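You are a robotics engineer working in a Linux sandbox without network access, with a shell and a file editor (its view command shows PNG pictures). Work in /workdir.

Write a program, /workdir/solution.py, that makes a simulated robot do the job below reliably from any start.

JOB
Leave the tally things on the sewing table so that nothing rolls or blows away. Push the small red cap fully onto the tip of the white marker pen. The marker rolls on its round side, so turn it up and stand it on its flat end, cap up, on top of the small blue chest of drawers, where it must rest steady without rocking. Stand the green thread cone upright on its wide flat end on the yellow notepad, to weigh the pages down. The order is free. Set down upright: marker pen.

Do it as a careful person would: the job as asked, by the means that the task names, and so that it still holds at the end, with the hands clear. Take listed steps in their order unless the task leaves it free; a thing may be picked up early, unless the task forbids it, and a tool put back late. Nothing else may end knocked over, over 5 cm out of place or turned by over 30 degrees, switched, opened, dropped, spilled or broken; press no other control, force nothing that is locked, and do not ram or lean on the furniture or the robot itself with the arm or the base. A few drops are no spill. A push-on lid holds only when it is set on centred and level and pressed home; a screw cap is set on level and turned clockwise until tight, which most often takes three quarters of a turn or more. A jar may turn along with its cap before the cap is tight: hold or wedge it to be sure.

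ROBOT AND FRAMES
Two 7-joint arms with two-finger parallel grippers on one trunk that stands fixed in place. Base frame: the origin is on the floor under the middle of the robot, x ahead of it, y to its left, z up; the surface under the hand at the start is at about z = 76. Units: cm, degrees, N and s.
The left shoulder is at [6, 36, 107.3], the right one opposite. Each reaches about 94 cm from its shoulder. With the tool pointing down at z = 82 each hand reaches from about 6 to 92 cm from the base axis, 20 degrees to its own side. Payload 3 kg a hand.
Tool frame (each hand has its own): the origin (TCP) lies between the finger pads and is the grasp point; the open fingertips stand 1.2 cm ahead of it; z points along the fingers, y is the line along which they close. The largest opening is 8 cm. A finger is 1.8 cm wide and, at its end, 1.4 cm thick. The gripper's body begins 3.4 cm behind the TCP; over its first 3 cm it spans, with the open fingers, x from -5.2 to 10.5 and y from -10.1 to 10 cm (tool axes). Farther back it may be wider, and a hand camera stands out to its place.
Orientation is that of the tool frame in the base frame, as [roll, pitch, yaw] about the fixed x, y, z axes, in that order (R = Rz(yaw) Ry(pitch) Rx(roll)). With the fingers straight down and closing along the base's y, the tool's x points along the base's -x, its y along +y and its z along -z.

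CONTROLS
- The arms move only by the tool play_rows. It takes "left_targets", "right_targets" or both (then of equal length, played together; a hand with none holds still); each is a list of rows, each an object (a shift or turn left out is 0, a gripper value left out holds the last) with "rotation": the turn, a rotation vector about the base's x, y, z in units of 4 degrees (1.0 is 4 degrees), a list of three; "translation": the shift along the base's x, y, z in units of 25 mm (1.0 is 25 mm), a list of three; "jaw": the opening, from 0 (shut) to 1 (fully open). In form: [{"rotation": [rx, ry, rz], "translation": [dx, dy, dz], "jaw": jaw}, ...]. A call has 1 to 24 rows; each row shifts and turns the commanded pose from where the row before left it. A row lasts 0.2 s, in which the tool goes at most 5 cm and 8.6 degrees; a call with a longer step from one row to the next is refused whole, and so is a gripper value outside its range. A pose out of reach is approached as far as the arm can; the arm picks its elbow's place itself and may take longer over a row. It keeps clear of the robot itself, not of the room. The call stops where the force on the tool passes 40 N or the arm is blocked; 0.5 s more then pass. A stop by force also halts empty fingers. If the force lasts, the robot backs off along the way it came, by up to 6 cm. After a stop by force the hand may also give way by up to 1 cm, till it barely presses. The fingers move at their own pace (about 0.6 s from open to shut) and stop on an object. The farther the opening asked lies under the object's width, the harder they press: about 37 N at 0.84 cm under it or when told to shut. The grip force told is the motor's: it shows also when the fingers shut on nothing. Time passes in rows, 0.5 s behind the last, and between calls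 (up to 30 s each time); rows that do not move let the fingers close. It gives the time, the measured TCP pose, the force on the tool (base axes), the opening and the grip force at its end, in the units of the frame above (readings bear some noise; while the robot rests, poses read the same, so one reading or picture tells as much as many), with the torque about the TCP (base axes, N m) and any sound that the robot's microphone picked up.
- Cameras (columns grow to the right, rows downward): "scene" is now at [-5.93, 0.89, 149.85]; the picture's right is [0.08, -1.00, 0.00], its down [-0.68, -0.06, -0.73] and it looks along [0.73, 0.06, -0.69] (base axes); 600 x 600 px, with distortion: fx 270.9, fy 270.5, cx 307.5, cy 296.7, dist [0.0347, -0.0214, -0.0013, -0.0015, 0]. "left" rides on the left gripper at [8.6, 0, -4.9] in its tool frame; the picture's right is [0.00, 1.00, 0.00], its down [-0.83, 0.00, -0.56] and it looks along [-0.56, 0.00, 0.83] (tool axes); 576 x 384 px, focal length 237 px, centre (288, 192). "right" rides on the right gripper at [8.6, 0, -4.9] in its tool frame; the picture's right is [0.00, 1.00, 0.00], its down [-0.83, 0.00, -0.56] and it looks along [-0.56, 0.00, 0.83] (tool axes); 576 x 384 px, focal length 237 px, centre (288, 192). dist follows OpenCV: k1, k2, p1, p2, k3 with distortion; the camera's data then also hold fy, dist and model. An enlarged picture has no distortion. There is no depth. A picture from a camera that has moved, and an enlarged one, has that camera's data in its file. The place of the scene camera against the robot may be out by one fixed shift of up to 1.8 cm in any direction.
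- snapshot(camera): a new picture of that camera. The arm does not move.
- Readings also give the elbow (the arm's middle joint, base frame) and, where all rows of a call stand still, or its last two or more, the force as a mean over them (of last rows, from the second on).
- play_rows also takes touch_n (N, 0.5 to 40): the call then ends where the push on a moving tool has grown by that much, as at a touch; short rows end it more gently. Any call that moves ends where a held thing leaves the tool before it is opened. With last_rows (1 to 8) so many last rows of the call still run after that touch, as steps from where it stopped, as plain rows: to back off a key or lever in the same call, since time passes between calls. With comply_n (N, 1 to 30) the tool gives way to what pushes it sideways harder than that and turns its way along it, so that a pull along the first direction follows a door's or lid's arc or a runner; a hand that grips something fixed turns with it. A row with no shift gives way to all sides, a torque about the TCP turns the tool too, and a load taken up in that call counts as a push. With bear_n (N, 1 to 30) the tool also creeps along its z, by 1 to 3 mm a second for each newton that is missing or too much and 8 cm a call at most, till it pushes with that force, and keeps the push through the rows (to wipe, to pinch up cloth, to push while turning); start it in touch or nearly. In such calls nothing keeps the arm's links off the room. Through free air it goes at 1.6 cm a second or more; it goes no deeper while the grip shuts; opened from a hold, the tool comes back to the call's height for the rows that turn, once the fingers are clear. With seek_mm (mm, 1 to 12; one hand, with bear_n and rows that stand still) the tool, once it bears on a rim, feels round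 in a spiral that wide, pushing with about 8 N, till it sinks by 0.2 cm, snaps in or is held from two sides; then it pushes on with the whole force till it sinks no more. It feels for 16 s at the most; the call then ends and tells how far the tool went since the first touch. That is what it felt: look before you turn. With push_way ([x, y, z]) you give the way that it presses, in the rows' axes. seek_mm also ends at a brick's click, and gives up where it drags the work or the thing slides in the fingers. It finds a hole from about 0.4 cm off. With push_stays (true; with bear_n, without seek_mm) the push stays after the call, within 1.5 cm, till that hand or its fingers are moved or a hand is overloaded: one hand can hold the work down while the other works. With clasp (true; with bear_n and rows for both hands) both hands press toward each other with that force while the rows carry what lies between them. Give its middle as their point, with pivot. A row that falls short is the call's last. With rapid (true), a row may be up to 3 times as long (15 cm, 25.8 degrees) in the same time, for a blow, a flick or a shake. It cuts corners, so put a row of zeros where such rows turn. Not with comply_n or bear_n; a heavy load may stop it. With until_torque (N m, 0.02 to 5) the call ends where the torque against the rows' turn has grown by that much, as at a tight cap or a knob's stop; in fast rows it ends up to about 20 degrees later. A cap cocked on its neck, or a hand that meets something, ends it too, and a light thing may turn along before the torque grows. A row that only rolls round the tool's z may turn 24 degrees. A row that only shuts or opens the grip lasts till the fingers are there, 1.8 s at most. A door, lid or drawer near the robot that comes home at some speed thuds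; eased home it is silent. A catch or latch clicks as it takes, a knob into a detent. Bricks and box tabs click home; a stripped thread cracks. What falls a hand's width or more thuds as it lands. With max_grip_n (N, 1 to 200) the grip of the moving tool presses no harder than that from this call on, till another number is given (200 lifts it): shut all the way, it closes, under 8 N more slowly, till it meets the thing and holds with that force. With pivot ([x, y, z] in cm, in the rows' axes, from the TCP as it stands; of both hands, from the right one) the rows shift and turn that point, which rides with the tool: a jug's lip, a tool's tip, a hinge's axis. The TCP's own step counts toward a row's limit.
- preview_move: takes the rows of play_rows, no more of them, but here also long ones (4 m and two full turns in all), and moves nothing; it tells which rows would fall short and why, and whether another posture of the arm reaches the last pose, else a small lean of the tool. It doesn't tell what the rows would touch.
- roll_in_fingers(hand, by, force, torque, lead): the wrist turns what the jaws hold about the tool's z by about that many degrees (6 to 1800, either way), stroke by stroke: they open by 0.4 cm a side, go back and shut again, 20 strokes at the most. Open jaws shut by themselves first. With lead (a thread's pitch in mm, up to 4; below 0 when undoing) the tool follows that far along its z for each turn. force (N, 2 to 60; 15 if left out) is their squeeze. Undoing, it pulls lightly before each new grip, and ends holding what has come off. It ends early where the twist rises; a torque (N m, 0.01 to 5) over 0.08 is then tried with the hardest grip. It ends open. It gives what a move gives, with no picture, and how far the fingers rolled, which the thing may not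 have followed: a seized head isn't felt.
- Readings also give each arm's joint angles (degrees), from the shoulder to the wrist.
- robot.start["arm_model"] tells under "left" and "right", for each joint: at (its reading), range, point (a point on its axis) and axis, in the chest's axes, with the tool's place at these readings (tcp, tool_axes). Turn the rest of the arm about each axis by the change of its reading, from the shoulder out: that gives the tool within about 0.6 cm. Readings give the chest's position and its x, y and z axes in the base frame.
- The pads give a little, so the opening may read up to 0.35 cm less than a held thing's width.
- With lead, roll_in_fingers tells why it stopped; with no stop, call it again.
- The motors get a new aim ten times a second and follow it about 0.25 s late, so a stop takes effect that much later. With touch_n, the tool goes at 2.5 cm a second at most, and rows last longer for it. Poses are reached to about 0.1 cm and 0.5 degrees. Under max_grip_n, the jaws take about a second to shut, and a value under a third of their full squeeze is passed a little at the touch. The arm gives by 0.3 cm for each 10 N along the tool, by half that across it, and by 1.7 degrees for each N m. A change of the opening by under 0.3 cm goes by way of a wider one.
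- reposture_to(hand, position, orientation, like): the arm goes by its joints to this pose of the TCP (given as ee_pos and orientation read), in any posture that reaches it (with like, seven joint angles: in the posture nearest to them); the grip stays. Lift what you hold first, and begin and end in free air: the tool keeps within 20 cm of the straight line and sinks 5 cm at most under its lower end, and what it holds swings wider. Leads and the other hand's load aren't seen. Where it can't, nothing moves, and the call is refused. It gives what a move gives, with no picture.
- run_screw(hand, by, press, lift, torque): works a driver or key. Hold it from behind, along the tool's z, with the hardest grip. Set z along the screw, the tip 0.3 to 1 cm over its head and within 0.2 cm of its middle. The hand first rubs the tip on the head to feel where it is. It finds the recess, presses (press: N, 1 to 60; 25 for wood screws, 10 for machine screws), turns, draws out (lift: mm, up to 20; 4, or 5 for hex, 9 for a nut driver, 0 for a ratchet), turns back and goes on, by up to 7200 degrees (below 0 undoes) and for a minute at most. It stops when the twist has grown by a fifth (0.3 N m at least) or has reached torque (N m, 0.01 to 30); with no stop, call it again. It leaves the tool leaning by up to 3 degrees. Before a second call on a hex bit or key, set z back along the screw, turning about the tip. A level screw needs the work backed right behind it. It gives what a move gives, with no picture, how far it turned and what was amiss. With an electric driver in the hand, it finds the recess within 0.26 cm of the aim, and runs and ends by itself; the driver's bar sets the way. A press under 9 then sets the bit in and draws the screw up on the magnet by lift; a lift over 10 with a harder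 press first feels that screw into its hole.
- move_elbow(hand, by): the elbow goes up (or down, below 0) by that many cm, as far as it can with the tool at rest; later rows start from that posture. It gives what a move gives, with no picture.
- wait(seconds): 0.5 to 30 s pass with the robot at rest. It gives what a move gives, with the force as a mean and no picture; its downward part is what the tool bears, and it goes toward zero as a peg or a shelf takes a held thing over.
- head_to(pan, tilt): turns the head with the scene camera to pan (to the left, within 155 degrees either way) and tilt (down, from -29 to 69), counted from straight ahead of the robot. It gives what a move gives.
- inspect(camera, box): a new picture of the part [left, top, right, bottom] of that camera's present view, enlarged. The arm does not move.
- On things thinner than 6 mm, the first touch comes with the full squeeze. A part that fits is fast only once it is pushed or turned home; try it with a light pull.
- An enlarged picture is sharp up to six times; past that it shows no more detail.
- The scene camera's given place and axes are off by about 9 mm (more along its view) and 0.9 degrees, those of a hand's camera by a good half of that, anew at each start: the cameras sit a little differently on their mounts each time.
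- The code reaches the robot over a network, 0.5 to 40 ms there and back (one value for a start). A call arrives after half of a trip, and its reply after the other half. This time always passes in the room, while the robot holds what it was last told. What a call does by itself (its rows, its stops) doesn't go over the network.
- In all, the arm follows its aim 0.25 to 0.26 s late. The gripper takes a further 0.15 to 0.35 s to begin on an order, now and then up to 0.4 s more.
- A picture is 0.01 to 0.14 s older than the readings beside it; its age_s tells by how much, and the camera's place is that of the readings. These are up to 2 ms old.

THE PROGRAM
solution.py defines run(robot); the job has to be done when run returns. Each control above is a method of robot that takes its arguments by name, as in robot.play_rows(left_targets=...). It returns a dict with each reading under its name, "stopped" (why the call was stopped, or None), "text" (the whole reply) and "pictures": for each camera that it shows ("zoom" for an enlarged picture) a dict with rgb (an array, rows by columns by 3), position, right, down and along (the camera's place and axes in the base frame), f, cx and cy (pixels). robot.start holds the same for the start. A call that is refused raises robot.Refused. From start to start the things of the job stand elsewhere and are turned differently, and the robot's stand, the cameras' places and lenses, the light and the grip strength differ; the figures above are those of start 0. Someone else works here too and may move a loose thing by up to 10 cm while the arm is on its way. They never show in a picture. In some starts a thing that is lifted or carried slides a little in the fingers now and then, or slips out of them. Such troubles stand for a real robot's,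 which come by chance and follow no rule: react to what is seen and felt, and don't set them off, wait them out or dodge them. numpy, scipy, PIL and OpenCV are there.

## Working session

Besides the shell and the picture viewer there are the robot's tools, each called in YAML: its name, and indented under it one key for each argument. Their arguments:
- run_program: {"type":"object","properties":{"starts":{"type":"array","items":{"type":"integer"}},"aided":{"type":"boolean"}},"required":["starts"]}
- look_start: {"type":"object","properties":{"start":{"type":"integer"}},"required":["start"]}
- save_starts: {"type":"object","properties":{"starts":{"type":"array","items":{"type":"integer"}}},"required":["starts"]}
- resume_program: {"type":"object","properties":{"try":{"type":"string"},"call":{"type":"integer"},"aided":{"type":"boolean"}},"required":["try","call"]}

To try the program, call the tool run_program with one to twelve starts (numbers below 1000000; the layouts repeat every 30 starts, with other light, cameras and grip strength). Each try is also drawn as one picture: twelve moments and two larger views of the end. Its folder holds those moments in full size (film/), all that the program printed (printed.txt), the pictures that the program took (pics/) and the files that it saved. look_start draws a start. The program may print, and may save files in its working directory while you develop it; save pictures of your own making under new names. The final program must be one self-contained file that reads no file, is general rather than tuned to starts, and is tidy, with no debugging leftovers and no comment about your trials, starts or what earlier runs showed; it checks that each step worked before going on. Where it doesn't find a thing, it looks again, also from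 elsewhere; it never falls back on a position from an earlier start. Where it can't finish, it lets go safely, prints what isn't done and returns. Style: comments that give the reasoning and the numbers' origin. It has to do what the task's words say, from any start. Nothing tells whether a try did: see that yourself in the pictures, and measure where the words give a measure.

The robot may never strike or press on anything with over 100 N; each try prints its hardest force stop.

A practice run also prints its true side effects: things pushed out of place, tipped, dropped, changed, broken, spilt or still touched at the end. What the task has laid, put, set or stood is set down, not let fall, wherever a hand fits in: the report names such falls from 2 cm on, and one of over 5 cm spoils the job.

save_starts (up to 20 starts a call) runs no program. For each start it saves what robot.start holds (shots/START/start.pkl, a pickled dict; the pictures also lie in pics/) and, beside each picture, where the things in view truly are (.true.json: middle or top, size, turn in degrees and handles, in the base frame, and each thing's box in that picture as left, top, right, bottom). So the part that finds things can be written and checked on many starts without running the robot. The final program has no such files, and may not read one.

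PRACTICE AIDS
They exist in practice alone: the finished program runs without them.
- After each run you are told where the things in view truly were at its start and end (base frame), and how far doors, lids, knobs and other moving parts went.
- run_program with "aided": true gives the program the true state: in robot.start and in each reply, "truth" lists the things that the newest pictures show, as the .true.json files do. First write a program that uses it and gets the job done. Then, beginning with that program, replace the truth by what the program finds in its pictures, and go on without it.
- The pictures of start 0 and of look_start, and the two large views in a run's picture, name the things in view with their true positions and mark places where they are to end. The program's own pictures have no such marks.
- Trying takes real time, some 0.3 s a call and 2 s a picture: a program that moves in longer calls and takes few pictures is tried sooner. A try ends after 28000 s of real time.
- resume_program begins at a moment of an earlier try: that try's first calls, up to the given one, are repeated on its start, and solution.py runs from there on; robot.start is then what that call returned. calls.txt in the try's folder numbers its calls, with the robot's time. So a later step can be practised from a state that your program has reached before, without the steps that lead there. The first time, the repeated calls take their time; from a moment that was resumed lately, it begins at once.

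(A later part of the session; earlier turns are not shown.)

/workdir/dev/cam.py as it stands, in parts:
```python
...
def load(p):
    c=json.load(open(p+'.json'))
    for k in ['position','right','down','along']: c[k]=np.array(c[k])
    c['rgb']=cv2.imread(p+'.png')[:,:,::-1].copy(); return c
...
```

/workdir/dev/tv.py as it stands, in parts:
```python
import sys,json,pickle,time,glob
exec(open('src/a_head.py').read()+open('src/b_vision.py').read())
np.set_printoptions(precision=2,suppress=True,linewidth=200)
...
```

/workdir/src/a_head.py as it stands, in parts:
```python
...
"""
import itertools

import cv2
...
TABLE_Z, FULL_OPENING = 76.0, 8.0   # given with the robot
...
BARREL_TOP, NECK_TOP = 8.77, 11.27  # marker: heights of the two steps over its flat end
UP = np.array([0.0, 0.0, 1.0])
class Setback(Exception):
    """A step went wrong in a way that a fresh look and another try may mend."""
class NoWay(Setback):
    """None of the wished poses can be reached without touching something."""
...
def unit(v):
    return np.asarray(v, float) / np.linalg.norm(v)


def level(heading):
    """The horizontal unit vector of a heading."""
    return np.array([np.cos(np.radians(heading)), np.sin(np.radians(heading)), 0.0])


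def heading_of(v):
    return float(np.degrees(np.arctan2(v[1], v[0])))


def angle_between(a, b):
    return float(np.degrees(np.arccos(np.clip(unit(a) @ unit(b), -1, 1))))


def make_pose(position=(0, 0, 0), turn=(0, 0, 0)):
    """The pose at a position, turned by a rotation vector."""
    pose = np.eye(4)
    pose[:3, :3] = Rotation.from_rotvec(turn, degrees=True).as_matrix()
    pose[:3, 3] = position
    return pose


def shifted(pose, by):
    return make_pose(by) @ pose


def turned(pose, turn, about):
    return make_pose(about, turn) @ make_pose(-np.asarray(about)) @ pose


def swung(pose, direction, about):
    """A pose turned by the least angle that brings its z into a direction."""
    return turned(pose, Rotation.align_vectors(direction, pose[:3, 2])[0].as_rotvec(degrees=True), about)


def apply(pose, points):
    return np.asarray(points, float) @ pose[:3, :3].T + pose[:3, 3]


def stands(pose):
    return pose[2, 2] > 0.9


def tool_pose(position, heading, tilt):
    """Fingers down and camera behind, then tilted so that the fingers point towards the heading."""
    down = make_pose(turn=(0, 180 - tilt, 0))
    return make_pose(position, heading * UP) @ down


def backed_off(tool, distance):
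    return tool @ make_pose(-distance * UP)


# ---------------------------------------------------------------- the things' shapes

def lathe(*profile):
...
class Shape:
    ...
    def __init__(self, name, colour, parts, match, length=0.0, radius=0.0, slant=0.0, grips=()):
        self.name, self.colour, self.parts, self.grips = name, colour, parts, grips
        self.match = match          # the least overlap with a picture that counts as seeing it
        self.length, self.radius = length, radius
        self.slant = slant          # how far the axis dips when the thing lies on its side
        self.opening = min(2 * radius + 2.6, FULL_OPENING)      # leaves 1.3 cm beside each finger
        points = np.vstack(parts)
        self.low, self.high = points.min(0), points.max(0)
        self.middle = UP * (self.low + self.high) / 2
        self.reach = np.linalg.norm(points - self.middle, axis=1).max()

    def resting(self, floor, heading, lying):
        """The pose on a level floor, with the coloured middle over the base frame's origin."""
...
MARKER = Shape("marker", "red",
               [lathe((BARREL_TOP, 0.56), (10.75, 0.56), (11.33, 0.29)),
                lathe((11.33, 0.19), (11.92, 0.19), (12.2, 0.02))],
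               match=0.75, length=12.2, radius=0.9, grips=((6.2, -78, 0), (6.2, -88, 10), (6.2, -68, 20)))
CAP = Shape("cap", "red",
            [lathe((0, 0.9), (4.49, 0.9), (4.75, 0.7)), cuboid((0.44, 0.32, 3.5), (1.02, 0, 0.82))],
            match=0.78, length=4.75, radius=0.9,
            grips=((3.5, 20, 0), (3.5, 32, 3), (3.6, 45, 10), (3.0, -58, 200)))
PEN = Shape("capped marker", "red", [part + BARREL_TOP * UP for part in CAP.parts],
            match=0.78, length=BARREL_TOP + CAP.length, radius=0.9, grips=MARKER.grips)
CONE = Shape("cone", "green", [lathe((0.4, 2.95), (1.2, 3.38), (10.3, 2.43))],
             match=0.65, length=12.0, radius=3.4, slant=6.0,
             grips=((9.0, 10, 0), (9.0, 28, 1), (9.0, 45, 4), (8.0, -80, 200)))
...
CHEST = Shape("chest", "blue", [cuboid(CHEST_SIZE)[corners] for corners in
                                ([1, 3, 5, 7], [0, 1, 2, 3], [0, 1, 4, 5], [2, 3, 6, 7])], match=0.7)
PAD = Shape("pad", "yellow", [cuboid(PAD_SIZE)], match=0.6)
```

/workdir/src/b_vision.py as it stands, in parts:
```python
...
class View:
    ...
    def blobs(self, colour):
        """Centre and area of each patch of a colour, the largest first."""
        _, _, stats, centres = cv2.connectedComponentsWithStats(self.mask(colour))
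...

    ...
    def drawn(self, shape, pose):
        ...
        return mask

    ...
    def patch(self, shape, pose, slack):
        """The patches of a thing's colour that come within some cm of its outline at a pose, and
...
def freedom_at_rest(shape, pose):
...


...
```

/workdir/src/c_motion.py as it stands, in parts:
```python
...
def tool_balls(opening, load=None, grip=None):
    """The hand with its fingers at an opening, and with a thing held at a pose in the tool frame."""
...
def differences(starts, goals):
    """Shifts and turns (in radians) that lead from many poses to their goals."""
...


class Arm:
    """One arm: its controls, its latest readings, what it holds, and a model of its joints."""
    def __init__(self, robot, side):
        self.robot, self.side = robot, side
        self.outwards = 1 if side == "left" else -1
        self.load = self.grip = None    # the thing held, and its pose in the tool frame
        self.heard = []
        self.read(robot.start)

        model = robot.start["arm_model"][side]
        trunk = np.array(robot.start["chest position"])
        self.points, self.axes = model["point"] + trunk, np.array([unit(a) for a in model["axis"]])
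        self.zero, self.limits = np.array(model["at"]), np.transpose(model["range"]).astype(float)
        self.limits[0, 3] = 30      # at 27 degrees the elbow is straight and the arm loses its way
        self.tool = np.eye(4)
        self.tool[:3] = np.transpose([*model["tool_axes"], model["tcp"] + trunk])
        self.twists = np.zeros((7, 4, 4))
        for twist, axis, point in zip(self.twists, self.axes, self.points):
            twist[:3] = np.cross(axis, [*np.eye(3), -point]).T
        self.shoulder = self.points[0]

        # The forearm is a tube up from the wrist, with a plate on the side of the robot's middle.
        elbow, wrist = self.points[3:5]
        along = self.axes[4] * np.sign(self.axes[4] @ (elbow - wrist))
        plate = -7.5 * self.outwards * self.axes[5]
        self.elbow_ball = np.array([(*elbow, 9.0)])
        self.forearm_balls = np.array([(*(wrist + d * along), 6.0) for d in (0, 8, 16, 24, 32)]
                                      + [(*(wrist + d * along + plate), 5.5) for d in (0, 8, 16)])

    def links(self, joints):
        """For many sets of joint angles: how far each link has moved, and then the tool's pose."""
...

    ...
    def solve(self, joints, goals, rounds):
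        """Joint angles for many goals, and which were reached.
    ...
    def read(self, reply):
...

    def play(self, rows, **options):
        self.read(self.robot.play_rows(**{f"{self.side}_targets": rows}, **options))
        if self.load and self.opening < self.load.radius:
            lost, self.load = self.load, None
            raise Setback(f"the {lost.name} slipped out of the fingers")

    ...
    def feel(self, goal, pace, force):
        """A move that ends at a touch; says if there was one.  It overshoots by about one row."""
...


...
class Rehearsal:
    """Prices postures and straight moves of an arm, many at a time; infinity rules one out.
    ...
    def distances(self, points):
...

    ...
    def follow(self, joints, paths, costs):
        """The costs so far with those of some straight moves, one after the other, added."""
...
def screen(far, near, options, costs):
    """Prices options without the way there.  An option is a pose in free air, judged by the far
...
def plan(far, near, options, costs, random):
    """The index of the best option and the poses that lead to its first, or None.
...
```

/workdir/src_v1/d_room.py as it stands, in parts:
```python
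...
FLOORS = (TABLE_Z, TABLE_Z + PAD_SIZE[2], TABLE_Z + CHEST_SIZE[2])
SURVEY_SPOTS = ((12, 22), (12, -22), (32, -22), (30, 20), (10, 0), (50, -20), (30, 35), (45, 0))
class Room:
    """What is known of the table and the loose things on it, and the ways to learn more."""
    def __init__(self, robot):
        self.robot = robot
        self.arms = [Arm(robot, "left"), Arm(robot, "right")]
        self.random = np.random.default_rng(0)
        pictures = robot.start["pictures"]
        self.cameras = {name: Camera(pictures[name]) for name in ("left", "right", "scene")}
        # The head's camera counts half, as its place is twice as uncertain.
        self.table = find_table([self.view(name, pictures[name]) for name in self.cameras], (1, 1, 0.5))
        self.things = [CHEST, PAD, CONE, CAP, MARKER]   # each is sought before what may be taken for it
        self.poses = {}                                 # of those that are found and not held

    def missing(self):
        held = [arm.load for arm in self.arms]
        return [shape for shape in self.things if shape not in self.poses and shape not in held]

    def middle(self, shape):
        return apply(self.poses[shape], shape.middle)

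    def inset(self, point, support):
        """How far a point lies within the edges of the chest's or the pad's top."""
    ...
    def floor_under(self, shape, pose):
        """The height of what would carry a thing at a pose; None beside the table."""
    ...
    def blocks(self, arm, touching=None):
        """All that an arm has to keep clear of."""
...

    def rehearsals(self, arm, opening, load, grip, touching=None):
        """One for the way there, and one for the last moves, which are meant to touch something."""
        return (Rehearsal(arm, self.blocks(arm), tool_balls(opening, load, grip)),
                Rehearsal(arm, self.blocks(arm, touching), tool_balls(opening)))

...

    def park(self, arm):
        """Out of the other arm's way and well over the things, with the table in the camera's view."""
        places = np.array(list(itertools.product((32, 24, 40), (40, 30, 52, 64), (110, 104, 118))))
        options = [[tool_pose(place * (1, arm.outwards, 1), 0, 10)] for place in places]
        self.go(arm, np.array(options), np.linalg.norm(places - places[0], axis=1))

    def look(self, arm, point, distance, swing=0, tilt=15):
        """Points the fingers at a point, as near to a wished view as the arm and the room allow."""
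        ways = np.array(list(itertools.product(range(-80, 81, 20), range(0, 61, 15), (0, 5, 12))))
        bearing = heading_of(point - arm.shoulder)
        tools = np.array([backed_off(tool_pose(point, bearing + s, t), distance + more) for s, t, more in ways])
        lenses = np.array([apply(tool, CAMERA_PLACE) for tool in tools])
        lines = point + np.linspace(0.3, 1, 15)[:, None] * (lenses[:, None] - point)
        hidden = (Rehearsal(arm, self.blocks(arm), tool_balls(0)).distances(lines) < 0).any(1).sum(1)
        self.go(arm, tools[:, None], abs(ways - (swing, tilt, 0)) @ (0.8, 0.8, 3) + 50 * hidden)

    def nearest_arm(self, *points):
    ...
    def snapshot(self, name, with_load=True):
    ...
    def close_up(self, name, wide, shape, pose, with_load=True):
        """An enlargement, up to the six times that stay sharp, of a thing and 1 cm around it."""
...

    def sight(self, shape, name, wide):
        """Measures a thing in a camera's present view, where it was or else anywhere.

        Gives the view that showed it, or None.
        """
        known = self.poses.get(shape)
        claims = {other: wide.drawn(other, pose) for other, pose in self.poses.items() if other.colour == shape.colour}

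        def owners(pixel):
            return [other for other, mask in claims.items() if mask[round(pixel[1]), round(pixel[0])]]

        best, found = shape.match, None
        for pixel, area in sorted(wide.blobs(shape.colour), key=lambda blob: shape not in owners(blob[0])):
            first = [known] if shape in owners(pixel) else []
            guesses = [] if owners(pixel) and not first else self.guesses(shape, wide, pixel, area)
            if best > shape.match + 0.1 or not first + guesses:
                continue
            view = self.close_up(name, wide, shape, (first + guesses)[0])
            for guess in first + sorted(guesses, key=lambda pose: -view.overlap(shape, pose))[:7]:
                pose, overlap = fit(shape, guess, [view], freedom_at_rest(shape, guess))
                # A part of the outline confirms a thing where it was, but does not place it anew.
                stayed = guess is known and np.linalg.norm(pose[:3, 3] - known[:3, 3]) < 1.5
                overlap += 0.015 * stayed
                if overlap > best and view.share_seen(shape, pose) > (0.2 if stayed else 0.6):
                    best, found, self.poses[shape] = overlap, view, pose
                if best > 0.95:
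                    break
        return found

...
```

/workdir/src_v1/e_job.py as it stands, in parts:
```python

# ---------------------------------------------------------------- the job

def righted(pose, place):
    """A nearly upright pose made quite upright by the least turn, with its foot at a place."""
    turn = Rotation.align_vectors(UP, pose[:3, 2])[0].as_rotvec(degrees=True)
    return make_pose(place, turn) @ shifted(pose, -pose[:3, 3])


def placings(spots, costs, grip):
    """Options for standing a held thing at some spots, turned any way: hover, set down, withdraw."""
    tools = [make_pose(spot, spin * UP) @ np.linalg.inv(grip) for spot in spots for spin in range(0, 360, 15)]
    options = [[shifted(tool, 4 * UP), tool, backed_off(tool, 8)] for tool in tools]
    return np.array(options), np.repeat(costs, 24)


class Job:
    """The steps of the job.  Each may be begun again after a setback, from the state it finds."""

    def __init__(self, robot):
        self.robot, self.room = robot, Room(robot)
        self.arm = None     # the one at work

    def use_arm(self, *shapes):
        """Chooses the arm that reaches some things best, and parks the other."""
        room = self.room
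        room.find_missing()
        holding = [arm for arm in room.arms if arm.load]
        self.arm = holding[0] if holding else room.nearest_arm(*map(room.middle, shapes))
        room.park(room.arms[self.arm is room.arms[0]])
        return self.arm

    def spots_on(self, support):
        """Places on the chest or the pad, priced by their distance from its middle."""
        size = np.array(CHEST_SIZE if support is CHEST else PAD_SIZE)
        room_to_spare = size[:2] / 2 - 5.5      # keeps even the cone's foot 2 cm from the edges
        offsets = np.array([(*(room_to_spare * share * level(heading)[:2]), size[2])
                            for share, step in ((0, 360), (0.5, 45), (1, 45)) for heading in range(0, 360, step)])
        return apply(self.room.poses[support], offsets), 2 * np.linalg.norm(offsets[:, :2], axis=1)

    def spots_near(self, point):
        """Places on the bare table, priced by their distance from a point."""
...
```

```bash
cd /workdir && python3 - <<'E'
def sub(path, old, new):
    s=open(path).read(); assert s.count(old)==1,(path,old,s.count(old)); open(path,'w').write(s.replace(old,new))
def between(path, a, b, new):
    s=open(path).read(); i=s.index(a); j=s.index(b,i) if b else len(s); open(path,'w').write(s[:i]+new+s[j:])
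D='src/d_room.py'
between(D,'''        self.poses = {} ''','''    def middle(''','''        self.poses = {}         # of those that are found and not held
        self.given_up = set()   # those that a whole search did not find
        self.restlessness = 0   # a random price on each choice, so that a mistake is not repeated

    def missing(self):
        held = [arm.load for arm in self.arms]
        return [shape for shape in self.things if shape not in (*self.poses, *held, *self.given_up)]

''')
between(D,'''    def rehearsals(''','''    def park(''','''    def rehearsals(self, arm, opening, load=None, grip=None, touching=None):
        """One for the way there, and one for the last moves, which are meant to touch something."""
        return (Rehearsal(arm, self.blocks(arm), self.table, opening, load, grip),
                Rehearsal(arm, self.blocks(arm, touching), self.table, opening))

    def go(self, arm, options, costs, touching=None):
        """Takes the arm to the first pose of the best option, and gives that option's index."""
        opening = loose(arm.opening) if arm.load else arm.opening
        found = plan(*self.rehearsals(arm, opening, arm.load, arm.grip, touching), np.array(options),
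                     costs + self.random.uniform(0, self.restlessness, len(options)), self.random)
        if found is None:
            raise NoWay(f"the {arm.side} arm finds no free way")
        for pose in found[1]:
            arm.move(pose)
        return found[0]

    def withdraw(self, arm):
        """Takes an empty hand straight up or back, out from among the things, and opens it."""
        rise = max(TABLE_Z + 17 - arm.pose[2, 3], 5)
        ways = np.array([[shifted(arm.pose, rise * UP)], [backed_off(arm.pose, 8)], [shifted(arm.pose, 5 * UP)]])
        rehearsal = self.rehearsals(arm, arm.opening)[0]
        free = np.isfinite(rehearsal.follow(np.tile(arm.joints, (3, 1)), ways, np.zeros(3)))
        arm.feel(ways[free.argmax() if free.any() else -1, 0], 2.0, 8)
        arm.set_opening(FULL_OPENING)

''')
sub(D,"self.go(arm, np.array(options), np.linalg.norm(places","self.go(arm, options, np.linalg.norm(places")
sub(D,"hidden = (Rehearsal(arm, self.blocks(arm), tool_balls(0)).distances(lines) < 0).any(1).sum(1)","hidden = (self.rehearsals(arm, 0)[0].distances(lines) < 0).any(1).sum(1)")
between(D,'''    def sight(''',None,'''    def candidates(self, shape, wide):
        """Lists of poses to try for a thing: where it was, then one list for each unclaimed patch."""
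        if shape in self.poses and wide.overlap(shape, self.poses[shape], expected=True) > 0.15:
            yield [self.poses[shape]]
        claims = [wide.drawn(other, pose) for other, pose in self.poses.items()
                  if other is not shape and other.colour == shape.colour]
        for pixel, area in wide.blobs(shape.colour):
            if not any(claim[round(pixel[1]), round(pixel[0])] for claim in claims):
                yield self.guesses(shape, wide, pixel, area)

    def sight(self, shape, name, wide):
        """Measures a thing in a camera's present view; gives the picture that showed it, or None."""
        known, best, found = self.poses.get(shape), shape.match, None
        for guesses in filter(None, self.candidates(shape, wide)):
            view = self.close_up(name, wide, shape, guesses[0])
            for guess in sorted(guesses, key=lambda pose: -view.overlap(shape, pose))[:7]:
                pose = fit(shape, guess, [view], freedom_at_rest(shape, guess))
                # A part of the outline confirms a thing where it was, but does not place it anew.
                stayed = guess is known and np.linalg.norm(pose[:3, 3] - known[:3, 3]) < 1.5
                overlap = view.overlap(shape, pose, stayed) + 0.015 * stayed
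                if overlap > best and view.share_seen(shape, pose) > (0.05 if stayed else 0.6):
                    best, found, self.poses[shape] = overlap, view, pose
                if best > 0.97:
                    break
            if best > 0.88:
                break
        return found

    def search(self, name):
        """Seeks all missing things in a camera's present view."""
        if self.missing():
            wide = self.snapshot(name)
            for shape in self.missing():
                self.sight(shape, name, wide)

    def find(self, *needed):
        """Seeks what is missing: with the hands as they stand, under where a thing was last held,
        from one place after another, and at last with the head's camera."""
        self.given_up -= set(needed)
        for arm in self.arms:
            self.search(arm.side)
        points = [arm.lost_at * (1, 1, 0) + FLOORS[1] * UP for arm in self.arms if arm.lost_at is not None]
        for point in points + [apply(self.table, (*spot, 3)) for spot in SURVEY_SPOTS]:
            if self.missing():
                arm = self.nearest_arm(point)
                with contextlib.suppress(NoWay):
                    self.look(arm, point, 28, swing=self.random.choice((-20, 0, 20)))
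                self.search(arm.side)
        if self.missing():
            near = apply(self.table, (20, 0, 0)) - self.robot.start["pictures"]["scene"]["position"]
            self.robot.head_to(pan=heading_of(near), tilt=angle_between(near, near * (1, 1, 0)))
            self.search("scene")
        self.given_up |= set(self.missing())
        for shape in self.given_up.intersection(needed):
            raise Setback(f"cannot find the {shape.name}")

    def expect(self, shape, name, wide):
        view = self.sight(shape, name, wide)
        if view is None:
            del self.poses[shape]
            raise Setback(f"the {shape.name} is not where it was")
        return view

    def examine(self, arm, shape, closer=0, **way):
        """Takes a look at a thing from a distance at which all of it is in the picture."""
        self.look(arm, self.middle(shape), 1.5 * shape.reach + 9 - closer, **way)
        return self.expect(shape, arm.side, self.snapshot(arm.side))

    def calibrate(self, arm, shape):
        """Finds how a hand's camera really sits, from one thing seen from four sides and distances."""
        camera = self.cameras[arm.side]
        if camera.landmark in (shape, CAP):     # the small, sharp cap gives the best result
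            return
        views = [self.examine(arm, shape, closer, swing=swing, tilt=tilt)
                 for closer, swing, tilt in ((-3, -40, 15), (0, 0, 45), (-3, 40, 15), (4, 0, 0))]
        pose = self.poses[shape]
        pose = fit(shape, pose, views, freedom_at_rest(shape, pose), slack=1, calibrate=True)
        if min(view.overlap(shape, pose, expected=True) for view in views) < shape.match + 0.1:
            camera.mount = np.zeros(6)
            raise Setback(f"the views of the {shape.name} disagree")
        self.poses[shape], camera.landmark = pose, shape

    def confirm(self, arm, shape, tolerance=1.5):
        """Measures a thing again, and any other that looks out of place; none may have moved."""
        before = dict(self.poses)
        wide = self.snapshot(arm.side)
        for other, pose in before.items():
            if other is shape:
                self.expect(shape, arm.side, wide)
            elif wide.share_seen(other, pose) > 0.5 and wide.overlap(other, pose, expected=True) < 0.4:
                self.sight(other, arm.side, wide)
        for other, pose in before.items():
            shift = np.linalg.norm(apply(pose, other.middle) - self.middle(other))
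            if shift > (tolerance if other is shape else 1.5) or angle_between(pose[:3, 2], self.poses[other][:3, 2]) > 10:
                raise Setback(f"the {other.name} has moved")

    def measure_load(self, arm, freedom=CARRIED):
        """Finds how the held thing sits in the fingers, as it may have slid."""
        shape, pose = arm.load, arm.pose @ arm.grip
        foot, axis = arm.grip[:3, 3], arm.grip[:3, 2]
        pads = arm.pose @ make_pose(foot - (foot @ axis) * axis, (0, heading_of(axis[::-2]), 0))
        view = self.close_up(arm.side, self.snapshot(arm.side, False), shape, pose, False)
        pose = fit(shape, pose, [view], freedom, frame=pads)
        if view.overlap(shape, pose, expected=True) < shape.match:
            raise Setback(f"cannot see how the {shape.name} sits in the fingers")
        arm.grip = np.linalg.inv(arm.pose) @ pose
''')
A,C='src/a_head.py','src/c_motion.py'
sub(A,"import itertools\n","import contextlib\nimport itertools\n")
sub(A,'''        self.opening = min(2 * radius + 2.6, FULL_OPENING)      # leaves 1.3 cm beside each finger
''','')
sub(A,'''# ---------------------------------------------------------------- the things' shapes
''','''def loose(width):
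    """The opening that leaves 1.3 cm on each side of a thing."""
    return min(width + 2.6, FULL_OPENING)


# ---------------------------------------------------------------- the things' shapes
''')
sub(C,'''        self.heard = []
''','''        self.lost_at = None             # where the hand was when a thing last slipped out
        self.heard = []
''')
sub(C,'''            lost, self.load = self.load, None
''','''            lost, self.load, self.lost_at = self.load, None, self.pose[:3, 3]
''')
open('src/e_job.py','w').write('''

# ---------------------------------------------------------------- the job

HOVER = 3.0     # a carried thing's height over its floor: clears the pad by about 2 cm
LEAN = 17.0     # of the cap as it meets the marker's neck


def righted(pose, place):
    """A nearly upright pose made quite upright by the least turn, with its foot at a place."""
    return shifted(swung(pose, UP, pose[:3, 3]), place - pose[:3, 3])


def approach(tool):
    """The poses of a pick: stand off, grip, lift."""
    return [backed_off(tool, 8), tool, shifted(tool, HOVER * UP)]


def placings(spots, costs, grip):
    """Options for standing a held thing at some spots, turned any way: hover, set down, withdraw."""
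    tools = [make_pose(spot, spin * UP) @ np.linalg.inv(grip) for spot in spots for spin in range(0, 360, 15)]
    return np.array([approach(tool)[::-1] for tool in tools]), np.repeat(costs, 24)


def cappings(marker, grip):
    """Options for putting the held cap on: hover 2 cm over the nib, lean, push home, withdraw."""
    options, costs = placings([apply(marker, BARREL_TOP * UP)], np.zeros(1), grip)
    neck = apply(marker, NECK_TOP * UP)
    return np.array([[shifted(tool, 5.5 * UP), turned(shifted(tool, 2.5 * UP), -LEAN * tool[:3, 1], neck), tool, away]
                     for _, tool, away in options]), costs


class Job:
    """The steps of the job.  Each may be begun again after a setback, from the state it finds."""

    def __init__(self, robot):
        self.robot, self.room = robot, Room(robot)
        self.arm = self.room.arms[0]    # the one at work
        self.taken = None               # the held thing's pose before it was lifted, and the tool's

    def use_arm(self, *shapes):
        """Chooses the arm that reaches some things best, and parks the other."""
        room = self.room
        room.find(*shapes)
        if not self.arm.load:
            self.arm = room.nearest_arm(*map(room.middle, shapes))
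            room.park(room.arms[self.arm is room.arms[0]])
        return self.arm

    # ---- where things can go

    def spots_on(self, support):
        """Places on the chest or the pad, priced by their distance from its middle."""
        leeway = support.high[:2] - 5.5     # keeps even the cone's foot 2 cm from the edges
        offsets = np.array([(*(leeway * share * level(heading)[:2]), support.high[2])
                            for share, step in ((0, 360), (0.5, 45), (1, 45)) for heading in range(0, 360, step)])
        return apply(self.room.poses[support], offsets), 4 * np.linalg.norm(offsets[:, :2], axis=1)

    def spots_near(self, point):
        """The nearest places on the bare table, well within its edges, priced by their distance."""
        room = self.room
        spots = apply(room.table, list(itertools.product(range(9, 40, 4), range(-30, 31, 5), (0,))))
        spots = [spot for spot in spots if all(room.inset(spot, s) < -5 for s in (PAD, CHEST) if s in room.poses)]
        spots = np.array(sorted(spots, key=lambda spot: np.linalg.norm(spot - point))[:20])
        return spots, np.linalg.norm(spots - point, axis=1)

    def stands_on(self, shape, support):
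        pose = self.room.poses.get(shape)
        return pose is not None and stands(pose) and self.room.inset(pose[:3, 3], support) > shape.radius + 1

    # ---- taking hold

    def over_floor(self, tool, shape, pose):
        """A tool pose raised until the fingertips, up to 1.5 cm under the TCP, clear the floor."""
        return shifted(tool, max((self.room.floor_under(shape, pose) or TABLE_Z) + 1.55 - tool[2, 3], 0) * UP)

    def grasps(self, shape, pose, height, tilt):
        """The tool poses of one grip on a thing that come from above with the pads side by side."""
        downmost = 0 if stands(pose) else heading_of(-pose[2, :2])
        tools = [pose @ tool_pose(height * UP, downmost + spin, tilt) for spin in range(0, 360, 15)]
        return [self.over_floor(tool, shape, pose) for tool in tools if abs(tool[2, 1]) < 0.1 and tool[2, 2] < -0.1]

    def take(self, shape, tools, prices):
        """Grips a thing, once it is seen to keep still, at the best of some tool poses."""
        room, arm = self.room, self.arm
        planned = room.poses[shape]
        tool = tools[room.go(arm, [approach(tool) for tool in tools], np.array(prices), shape)]
        room.confirm(arm, shape)
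        self.robot.wait(seconds=1)
        room.confirm(arm, shape, 0.25)
        pose = room.poses[shape]
        if not stands(pose):
            tool = turned(tool, (heading_of(pose[:3, 2]) - heading_of(planned[:3, 2])) * UP, planned[:3, 3])
        tool = shifted(tool, pose[:3, 3] - planned[:3, 3])
        arm.move(backed_off(tool, 7))
        if arm.feel(tool, 0.5, 4) and np.linalg.norm(arm.pose[:3, 3] - tool[:3, 3]) > 0.5:
            raise Setback(f"the fingers met something on their way to the {shape.name}")
        if room.snapshot(arm.side).overlap(shape, pose, expected=True) < 0.45:
            raise Setback(f"the {shape.name} is not between the fingers")
        arm.set_opening(0)
        if arm.opening < shape.radius:
            arm.set_opening(loose(2 * shape.radius))
            raise Setback(f"the fingers missed the {shape.name}")
        # Flat pads swing a thing square to them, unless they hold it by its ends.
        grip = np.linalg.inv(arm.pose) @ room.poses.pop(shape)
        arm.load, arm.grip = shape, swung(grip, grip[:3, 2] * (1, 0, 1), np.zeros(3)) if abs(grip[1, 2]) < 0.9 else grip
        self.taken = arm.pose @ arm.grip, arm.pose

    def lift(self):
        self.arm.move(shifted(self.arm.pose, HOVER * UP), 0.5)

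    def pick(self, shape, onward):
        """Lifts a thing by a grip that suits what is to follow; onward gives that grip's options."""
        room, arm, pose = self.room, self.arm, self.room.poses[shape]
        arm.set_opening(loose(2 * shape.radius))
        tools, prices = [], []
        for height, tilt, price in shape.grips:
            grip = np.linalg.inv(tool_pose(height * UP, 0, tilt))
            price += screen(*room.rehearsals(arm, arm.opening, shape, grip, MARKER), *onward(grip)).min()
            for tool in self.grasps(shape, pose, height, tilt):
                # A pad that meets the clip at a slant would spin the cap.
                slant = shape is CAP and 10 < angle_between(abs(tool[:3, 1] @ pose[:3, :3]), (1, 0, 0)) < 55
                tools.append(tool)
                prices.append(price + 10 * slant)
        try:
            self.take(shape, tools, prices)
        except NoWay:
            self.move_clear(shape)
            raise Setback(f"the {shape.name} lay awkwardly and had to be moved first") from None
        room.measure_load(arm, JUST_GRIPPED)
        self.lift()

    def move_clear(self, shape):
        """Takes a thing by any grip that there is room for, and lays it where there is more."""
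        pose = self.room.poses[shape]
        heights = np.linspace(1.2, shape.length - 1.2, round(shape.length / 2.5) + 1)
        # A slewed hand swings the thing as it closes; the short cap also fits in by its ends.
        slews = range(0, 360, 15) if stands(pose) else (-30, 0, 30, 150, 180, 210) + (90, 270) * (shape is CAP)
        tools, prices = [], []
        for height, slew, tilt in itertools.product(heights, slews, range(-60, 31, 15)):
            off_middle = abs(height - shape.length / 2)
            if stands(pose) or slew % 180 != 90 or off_middle < 0.1:
                tool = tool_pose(apply(pose, height * UP), heading_of(pose[:3, 2]) + slew, tilt)
                tools.append(self.over_floor(tool, shape, pose))
                prices.append(2 * off_middle + 0.1 * abs(tilt) + 25 * (slew % 180 > 0))
        self.arm.set_opening(FULL_OPENING)
        self.take(shape, tools, prices)
        self.lift()
        self.lay_down()

    # ---- letting go

    def let_go(self):
        """Opens the fingers and draws them back along their own line, past the thing."""
        arm = self.arm
        shape, arm.load = arm.load, None
        self.room.poses[shape] = arm.pose @ arm.grip
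        arm.set_opening(loose(arm.opening))
        arm.move(backed_off(arm.pose, 8), 1.0)

    def lay_down(self):
        """Sets the held thing on the bare table as it was taken, where it is easy to take again."""
        room, arm, shape = self.room, self.arm, self.arm.load
        pose, tool = self.taken
        middle = apply(pose, shape.length / 2 * UP)
        middle[2] = room.floor_under(shape, pose) or TABLE_Z
        spots, costs = self.spots_near(middle)
        moves = [make_pose(spot, yaw * UP) @ make_pose(-middle) for spot in spots for yaw in range(0, 360, 30)]
        again = next(t for height, tilt, _ in shape.grips for t in self.grasps(shape, pose, height, tilt))
        ease = screen(*room.rehearsals(arm, loose(2 * shape.radius)),
                      np.array([approach(move @ again) for move in moves]), np.repeat(costs, 12))
        move = moves[room.go(arm, [approach(move @ tool)[::-1] for move in moves], np.minimum(ease, 500))]
        arm.feel(shifted(move @ tool, -0.4 * UP), 0.2, 2)
        self.let_go()
        room.expect(shape, arm.side, room.snapshot(arm.side))

    def set_down(self, spots, costs, support=None):
        """Stands the held thing at the best of some spots, lowering it until it touches."""
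        room, arm, shape = self.room, self.arm, self.arm.load
        room.measure_load(arm)
        spot = spots[room.go(arm, *placings(spots, costs, arm.grip)) // 24]
        if support:
            room.confirm(arm, support)
        for height in (HOVER, 1):
            room.measure_load(arm)
            upright = righted(arm.pose @ arm.grip, spot)
            arm.move(shifted(upright @ np.linalg.inv(arm.grip), height * UP), 1.0)
        touched = arm.feel(shifted(arm.pose, -2.2 * UP), 0.15, 2)
        if not touched or (arm.pose @ arm.grip)[2, 3] > spot[2] + 0.8:
            raise Setback(f"the {shape.name} did not touch down where it should")
        self.let_go()
        room.poses[shape] = righted(room.poses[shape], spot)
        room.expect(shape, arm.side, room.snapshot(arm.side))

    def stand_on(self, shape, support, landmark):
        """Stands a thing on the chest or the pad; the camera is first calibrated on a landmark."""
        room, arm = self.room, self.use_arm(shape, support)
        if arm.load not in (None, shape):
            self.lay_down()
        if not arm.load:
            room.calibrate(arm, landmark)
            room.examine(arm, support)
            self.pick(shape, lambda grip: placings(*self.spots_on(support), grip))
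        self.set_down(*self.spots_on(support), support)
        if not self.stands_on(shape, support):
            raise Setback(f"the {shape.name} does not stand on the {support.name}")

    # ---- the cap

    def hook_cap(self):
        """Works the cap's mouth over the marker's neck; says if it is on.

        The bore is only 0.2 mm wider than the flat-topped neck, finer than the arm can aim.  So
        the cap comes down leaning, draws its low rim against the neck, which centres the two,
        and is then righted step by step while it sinks.
        """
        arm = self.arm
        neck = apply(self.room.poses[MARKER], NECK_TOP * UP)
        upright = righted(arm.pose @ arm.grip, neck)
        low_side = unit(np.cross(UP, arm.pose[:3, 1]))

        def tool(height, lean=0.0, offset=0.0):
            cap = turned(upright, lean * np.cross(UP, low_side), neck)
            return shifted(cap, height * UP + offset * low_side) @ np.linalg.inv(arm.grip)

        def height():
            return (arm.pose @ arm.grip)[2, 3] - neck[2]

        arm.move(tool(1.4), 1.0)
        if arm.feel(tool(0.35), 0.15, 1.5):     # the nib, 0.9 cm long, should enter untouched
            return False
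        arm.slide(tool(0.35, LEAN, 0.2), 1.5)
        arm.feel(tool(-0.3, LEAN, 0.2), 0.05, 1.5)
        rim = height()
        arm.slide(tool(rim + 0.08, LEAN, 0.2), 0.1)
        arm.slide(tool(rim + 0.08, LEAN, -0.22), 0.1)
        arm.feel(tool(rim - 0.4, LEAN, -0.22), 0.05, 1.5)
        for lean, offset in ((LEAN * 2 / 3, -0.22), (LEAN / 3, -0.17), (0, -0.08)):
            arm.slide(tool(height() + 0.03, lean, offset), 1.0)
            arm.feel(tool(height() - 0.3, lean, offset), 0.05, 1.5)
        if height() > -0.45:
            return False
        arm.slide(tool(height()), 0.1)
        arm.feel(tool(-2.8), 0.12, 4)
        return height() < -2.0

    def press_cap(self):
        """Pushes the cap home, where it snaps at about 12 N; says if that was heard."""
        for force in (18, 28):
            self.arm.feel(shifted(self.arm.pose, -3.0 * UP), 0.15, force)
            if "snap" in "".join(self.arm.heard):
                return True
        return False

    def put_cap_on(self):
        """Pushes the cap onto the marker, which stands on the chest."""
        room, arm = self.room, self.use_arm(MARKER, CHEST)
        if not arm.load:
            room.calibrate(arm, CAP)
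            room.examine(arm, CAP)
            if not stands(room.poses[CAP]):
                spots = self.spots_near(room.middle(CAP))
                self.pick(CAP, lambda grip: placings(*spots, grip))
                self.set_down(*spots)
                raise Setback("the cap had to be stood up first")
            self.pick(CAP, lambda grip: cappings(room.poses[MARKER], grip))
        room.measure_load(arm)
        room.go(arm, *cappings(room.poses[MARKER], arm.grip), MARKER)
        for _ in range(4):
            room.confirm(arm, MARKER)
            room.measure_load(arm)
            above = arm.pose
            arm.heard.clear()
            if self.hook_cap() and self.press_cap():
                break
            arm.slide(shifted(arm.pose, (above[2, 3] - arm.pose[2, 3]) * UP), 0.5)
            arm.move(above, 1.0)
        else:
            raise Setback("the cap does not go on")
        self.let_go()
        room.poses[PEN] = righted(room.poses.pop(CAP), room.poses.pop(MARKER)[:3, 3])
        room.things = [CHEST, PAD, CONE, PEN]
        room.expect(PEN, arm.side, room.snapshot(arm.side))

    # ---- the two halves of the job

    def ensure(self, shape, support, landmark):
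        """Stands a thing on its support, unless a fresh look shows that it is there."""
        self.room.find(shape, support, landmark)
        if self.stands_on(shape, support) and not self.arm.load:
            self.room.examine(self.use_arm(shape, support), shape)
        if not self.stands_on(shape, support):
            self.stand_on(shape, support, landmark)

    def weigh_down_pad(self):
        self.ensure(CONE, PAD, CONE)

    def cap_and_stand_marker(self):
        if PEN in self.room.things:
            self.ensure(PEN, CHEST, PEN)
        else:
            self.ensure(MARKER, CHEST, CAP)
            self.put_cap_on()

    def free_hand(self):
        """Lays down what is held; if there is no way to, lowers it where it is until it touches."""
        with contextlib.suppress(Setback):
            if self.arm.load:
                self.lay_down()
        with contextlib.suppress(Setback):
            if self.arm.load:
                self.arm.feel(shifted(self.arm.pose, (TABLE_Z - self.arm.pose[2, 3]) * UP), 0.3, 2)
                self.let_go()

    def persist(self, step):
        """Begins a step again after each setback, 15 times at the most; says if it was done."""
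        room, stuck = self.room, 0
        for attempt in range(15):
            room.restlessness = 3 * attempt
            try:
                step()
                return True
            except (Setback, self.robot.Refused) as setback:
                print(f"Trying again: {setback}")
                stuck = stuck + 1 if self.arm.load else 0
                if stuck > 2 or isinstance(setback, NoWay):
                    self.free_hand()
                if not self.arm.load:
                    room.withdraw(self.arm)
        self.free_hand()
        return False


def run(robot):
    job = Job(robot)
    steps = {"the cone on the notepad": job.weigh_down_pad, "the capped marker on the chest": job.cap_and_stand_marker}
    for _ in range(2):      # the second round looks whether both still hold, and mends what does not
        undone = [name for name, step in steps.items() if not job.persist(step)]
    with contextlib.suppress(Setback):
        job.room.park(job.arm)
    print("Not done: " + "; ".join(undone) if undone else "Done.")
''')
E
cat > dev/sim.py <<'E'
"""Kinematic harness: no pictures, perception = truth."""
import sys,json,pickle,time,os
exec(''.join(open(f'src/{f}').read() for f in sorted(os.listdir('src')) if f.endswith('.py')))
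np.set_printoptions(precision=1,suppress=True,linewidth=200)
def truth(s):
    th={}
    for c in ['scene','left','right']:
        for t in json.load(open(f'shots/{s}/pics/000_{c}.true.json'))['things']: th[t['name']]=t
    return th
def true_poses(n):
    th=truth(n); P={}
    for sh,nm in {CHEST:'small parts chest',PAD:'tally pad',CONE:'green thread cone',CAP:'marker cap'}.items():
        t=th[nm]; P[sh]=make_pose((*t['centre'][:2],76),(t['yaw']+90*(sh is CAP))*UP)
    t=th['marker pen']; P[MARKER]=lying(MARKER,t['centre'],t['yaw']+90)
    return P
def lying(sh,c,h,floor=76):
    p=sh.resting(floor,h,True); return shifted(p,(np.array([c[0],c[1],0])-apply(p,sh.length/2*UP))*(1,1,0))
class Rob:
    class Refused(Exception): pass
    def __init__(s,n): s.start=pickle.load(open(f'shots/{n}/start.pkl','rb'))
    def wait(s,**k): pass
    def head_to(s,**k): pass
class V:
    def overlap(s,*a,**k): return 1
    def share_seen(s,*a): return 1
S={'log':[],'carry':{}, 'room':None}
def slide(s,goal,pace,touch_n=None):
    sh,tu=(d[0] for d in differences(s.pose[None],goal[None])); n=int(max(np.linalg.norm(sh)/(0.2 if pace<0.4 else 1.5),np.linalg.norm(tu)/0.06))+1; st=s.pose
    s.stopped=None
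    for k in range(1,n+1):
        aim=st.copy(); aim[:3,3]+=sh*k/n; aim[:3,:3]=Rotation.from_rotvec(tu*k/n).as_matrix()@st[:3,:3]
        j,ok=s.solve(s.joints[None],aim[None],3); s.joints=j[0]; s.pose=s.links(j)[0,7]
        if s.load:
            p=s.pose@s.grip; m=apply(p,s.load.length/2*UP); S['carry'].setdefault(s.load.name,[]).append(apply(np.linalg.inv(S['room'].table),m))
            fl=S['room'].floor_under(s.load,p) or 0
            if touch_n==2 and m[2]-(s.load.length/2 if stands(p) else s.load.radius*.8)<fl: s.stopped='touch'; return True
    return False
Arm.slide=slide
def set_opening(s,o):
    s.opening=o if o else (5.1 if S['target'] is CONE else 1.8)
Arm.set_opening=set_opening
Room.snapshot=lambda s,*a:V()
def sight(s,shape,*a):
    if shape in S['P']: s.poses[shape]=S['P'].pop(shape)
    return V() if shape in s.poses else None
Room.sight=sight
Room.measure_load=lambda s,*a:None
def calibrate(s,arm,shape):
    if s.cameras[arm.side].landmark is None:
        for closer,swing,tilt in ((-3,-40,15),(0,0,45),(-3,40,15),(4,0,0)): s.examine(arm,shape,closer,swing=swing,tilt=tilt)
    s.cameras[arm.side].landmark=shape
Room.calibrate=calibrate
_take=Job.take
def take(s,shape,*a):
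    S['target']=shape; _take(s,shape,*a); S['log'].append(f"{shape.name[:4]}@{180-angle_between(s.arm.grip[:3,2],UP):.0f}")
Job.take=take
def hook(s):
    s.arm.slide(righted(s.arm.pose@s.arm.grip,apply(s.room.poses[MARKER],BARREL_TOP*UP))@np.linalg.inv(s.arm.grip),1); return True
Job.hook_cap=hook; Job.press_cap=lambda s:True
_ft=find_table
def new_job(n):
    global find_table
    f=f'/tmp/table{n}.npy'
    find_table=(lambda *a:np.load(f)) if os.path.exists(f) else _ft
    job=Job(Rob(n)); np.save(f,job.room.table); S.update(P=true_poses(n),log=[],carry={},room=job.room); return job
def print(*a,**k):
    import builtins
    if a and str(a[0]).startswith('Trying'): S['log'].append(a[0][14:])
    else: builtins.print(*a,**k,flush=True)
def stats():
    out=[]
    for k,p in S['carry'].items():
        p=np.array(p); out.append(f"{k[:4]} len {np.linalg.norm(np.diff(p,axis=0),axis=1).sum():.0f} top {p[:,2].max():.0f} edge {np.minimum(p[:,0],40-abs(p[:,1])).min():.0f}")
    return ' | '.join(out)
if __name__=='__main__':
    for n in map(int,sys.argv[1:]):
        t=time.time(); job=new_job(n); ok=[job.persist(s) for s in (job.weigh_down_pad,job.cap_and_stand_marker)]
        print(n,ok,S['log'][:7],stats(),f'{time.time()-t:.0f}s')
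E
export OMP_NUM_THREADS=1 OPENBLAS_NUM_THREADS=1; (python3 dev/sim.py $(seq 0 14) > /tmp/a.txt 2>&1 &  python3 dev/sim.py $(seq 15 29) > /tmp/b.txt 2>&1; wait); cat /tmp/a.txt /tmp/b.txt | cut -c1-260
```

```text
0 [True, True] ['cone@10', 'mark@78', 'cap@20'] cone len 27 top 10 edge 3 | mark len 43 top 27 edge 7 | cap len 41 top 29 edge 6 7s
1 [True, True] ['cone@10', 'mark@78', 'cap@20'] cone len 32 top 10 edge 3 | mark len 39 top 21 edge 9 | cap len 39 top 29 edge 5 7s
2 [True, True] ['cone@28', 'mark@78', 'cap@20'] cone len 42 top 14 edge 5 | mark len 41 top 21 edge 9 | cap len 40 top 29 edge 6 9s
3 [True, True] ['cone@10', 'mark@78', 'cap@20'] cone len 26 top 10 edge 8 | mark len 34 top 21 edge 9 | cap len 39 top 29 edge 6 8s
4 [True, True] ['cone@10', 'mark@78', 'cap@20'] cone len 28 top 10 edge 4 | mark len 35 top 21 edge 9 | cap len 40 top 29 edge 5 7s
5 [True, True] ['cone@10', 'mark@120', 'the marker lay awkwardly and had to be moved first', 'mark@105', 'the marker lay awkwardly and had to be moved first', 'mark@105', 'the marker lay awkwardly and had to be moved first'] cone len 33 top 10 edge 8 | mark le
6 [True, True] ['cone@10', 'mark@78', 'cap@20'] cone len 29 top 10 edge 6 | mark len 37 top 21 edge 9 | cap len 39 top 29 edge 6 8s
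7 [True, True] ['cone@10', 'mark@78', 'cap@20'] cone len 31 top 10 edge 3 | mark len 45 top 27 edge 9 | cap len 42 top 29 edge 6 9s
8 [True, True] ['cone@10', 'mark@78', 'cap@20'] cone len 25 top 10 edge 6 | mark len 36 top 21 edge 9 | cap len 38 top 29 edge 5 9s
9 [True, True] ['cone@10', 'mark@78', 'cap@20'] cone len 26 top 10 edge 7 | mark len 39 top 23 edge 9 | cap len 40 top 29 edge 6 7s
10 [True, True] ['cone@28', 'mark@78', 'cap@20'] cone len 36 top 10 edge 4 | mark len 39 top 21 edge 9 | cap len 40 top 29 edge 6 7s
11 [True, True] ['cone@10', 'mark@120', 'the marker lay awkwardly and had to be moved first', 'mark@88', 'cap@20'] cone len 39 top 11 edge 4 | mark len 49 top 22 edge 9 | cap len 39 top 29 edge 7 10s
12 [True, True] ['cone@10', 'mark@78', 'cap@20'] cone len 24 top 10 edge 7 | mark len 39 top 21 edge 10 | cap len 42 top 29 edge 7 12s
13 [True, True] ['cone@10', 'mark@78', 'cap@20'] cone len 31 top 10 edge 4 | mark len 37 top 21 edge 9 | cap len 38 top 29 edge 5 11s
14 [True, False] ['cone@10', 'mark@105', 'the marker lay awkwardly and had to be moved first', 'mark@78', 'the left arm finds no free way', 'mark@78', 'the left arm finds no free way'] cone len 32 top 10 edge 5 | mark len 111 top 4 edge 9 48s
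15 [True, True] ['cone@10', 'mark@78', 'cap@20'] cone len 25 top 10 edge 5 | mark len 34 top 21 edge 10 | cap len 40 top 29 edge 7 7s
16 [True, True] ['cone@10', 'mark@78', 'cap@20'] cone len 27 top 10 edge 7 | mark len 34 top 21 edge 9 | cap len 41 top 29 edge 7 9s
17 [True, True] ['cone@28', 'mark@78', 'cap@20'] cone len 28 top 10 edge 8 | mark len 38 top 21 edge 9 | cap len 38 top 29 edge 7 7s
18 [True, True] ['cone@10', 'mark@78', 'cap@20'] cone len 26 top 10 edge 7 | mark len 35 top 21 edge 9 | cap len 40 top 29 edge 5 8s
19 [True, True] ['cone@10', 'mark@120', 'the marker lay awkwardly and had to be moved first', 'mark@88', 'cap@20'] cone len 30 top 10 edge 5 | mark len 48 top 22 edge 9 | cap len 39 top 29 edge 7 11s
20 [True, True] ['cone@28', 'mark@78', 'cap@20'] cone len 42 top 10 edge 5 | mark len 38 top 21 edge 9 | cap len 40 top 29 edge 6 7s
21 [True, True] ['cone@10', 'mark@78', 'cap@20'] cone len 29 top 10 edge 6 | mark len 38 top 21 edge 9 | cap len 39 top 29 edge 7 10s
22 [True, False] ['cone@45', 'mark@120', 'the marker lay awkwardly and had to be moved first', 'mark@120', 'the marker lay awkwardly and had to be moved first', 'mark@105', 'the marker lay awkwardly and had to be moved first'] cone len 44 top 10 edge 5 | mark 
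23 [True, True] ['cone@10', 'mark@78', 'cap@20'] cone len 27 top 10 edge 7 | mark len 37 top 23 edge 9 | cap len 42 top 29 edge 6 8s
24 [True, True] ['cone@10', 'mark@78', 'cap@20'] cone len 28 top 10 edge 5 | mark len 35 top 21 edge 9 | cap len 40 top 29 edge 6 7s
25 [True, True] ['cone@10', 'mark@78', 'cap@20'] cone len 26 top 10 edge 6 | mark len 35 top 21 edge 9 | cap len 41 top 29 edge 6 8s
26 [True, True] ['cone@10', 'mark@78', 'cap@20'] cone len 30 top 10 edge 5 | mark len 40 top 21 edge 10 | cap len 40 top 29 edge 7 7s
27 [True, True] ['cone@10', 'mark@78', 'cap@20'] cone len 24 top 10 edge 11 | mark len 37 top 21 edge 10 | cap len 39 top 29 edge 6 9s
28 [True, True] ['cone@10', 'mark@78', 'cap@20'] cone len 24 top 10 edge 3 | mark len 38 top 21 edge 9 | cap len 38 top 29 edge 5 13s
29 [True, True] ['cone@10', 'mark@78', 'cap@20'] cone len 38 top 10 edge 6 | mark len 33 top 21 edge 10 | cap len 39 top 29 edge 7 10s
```

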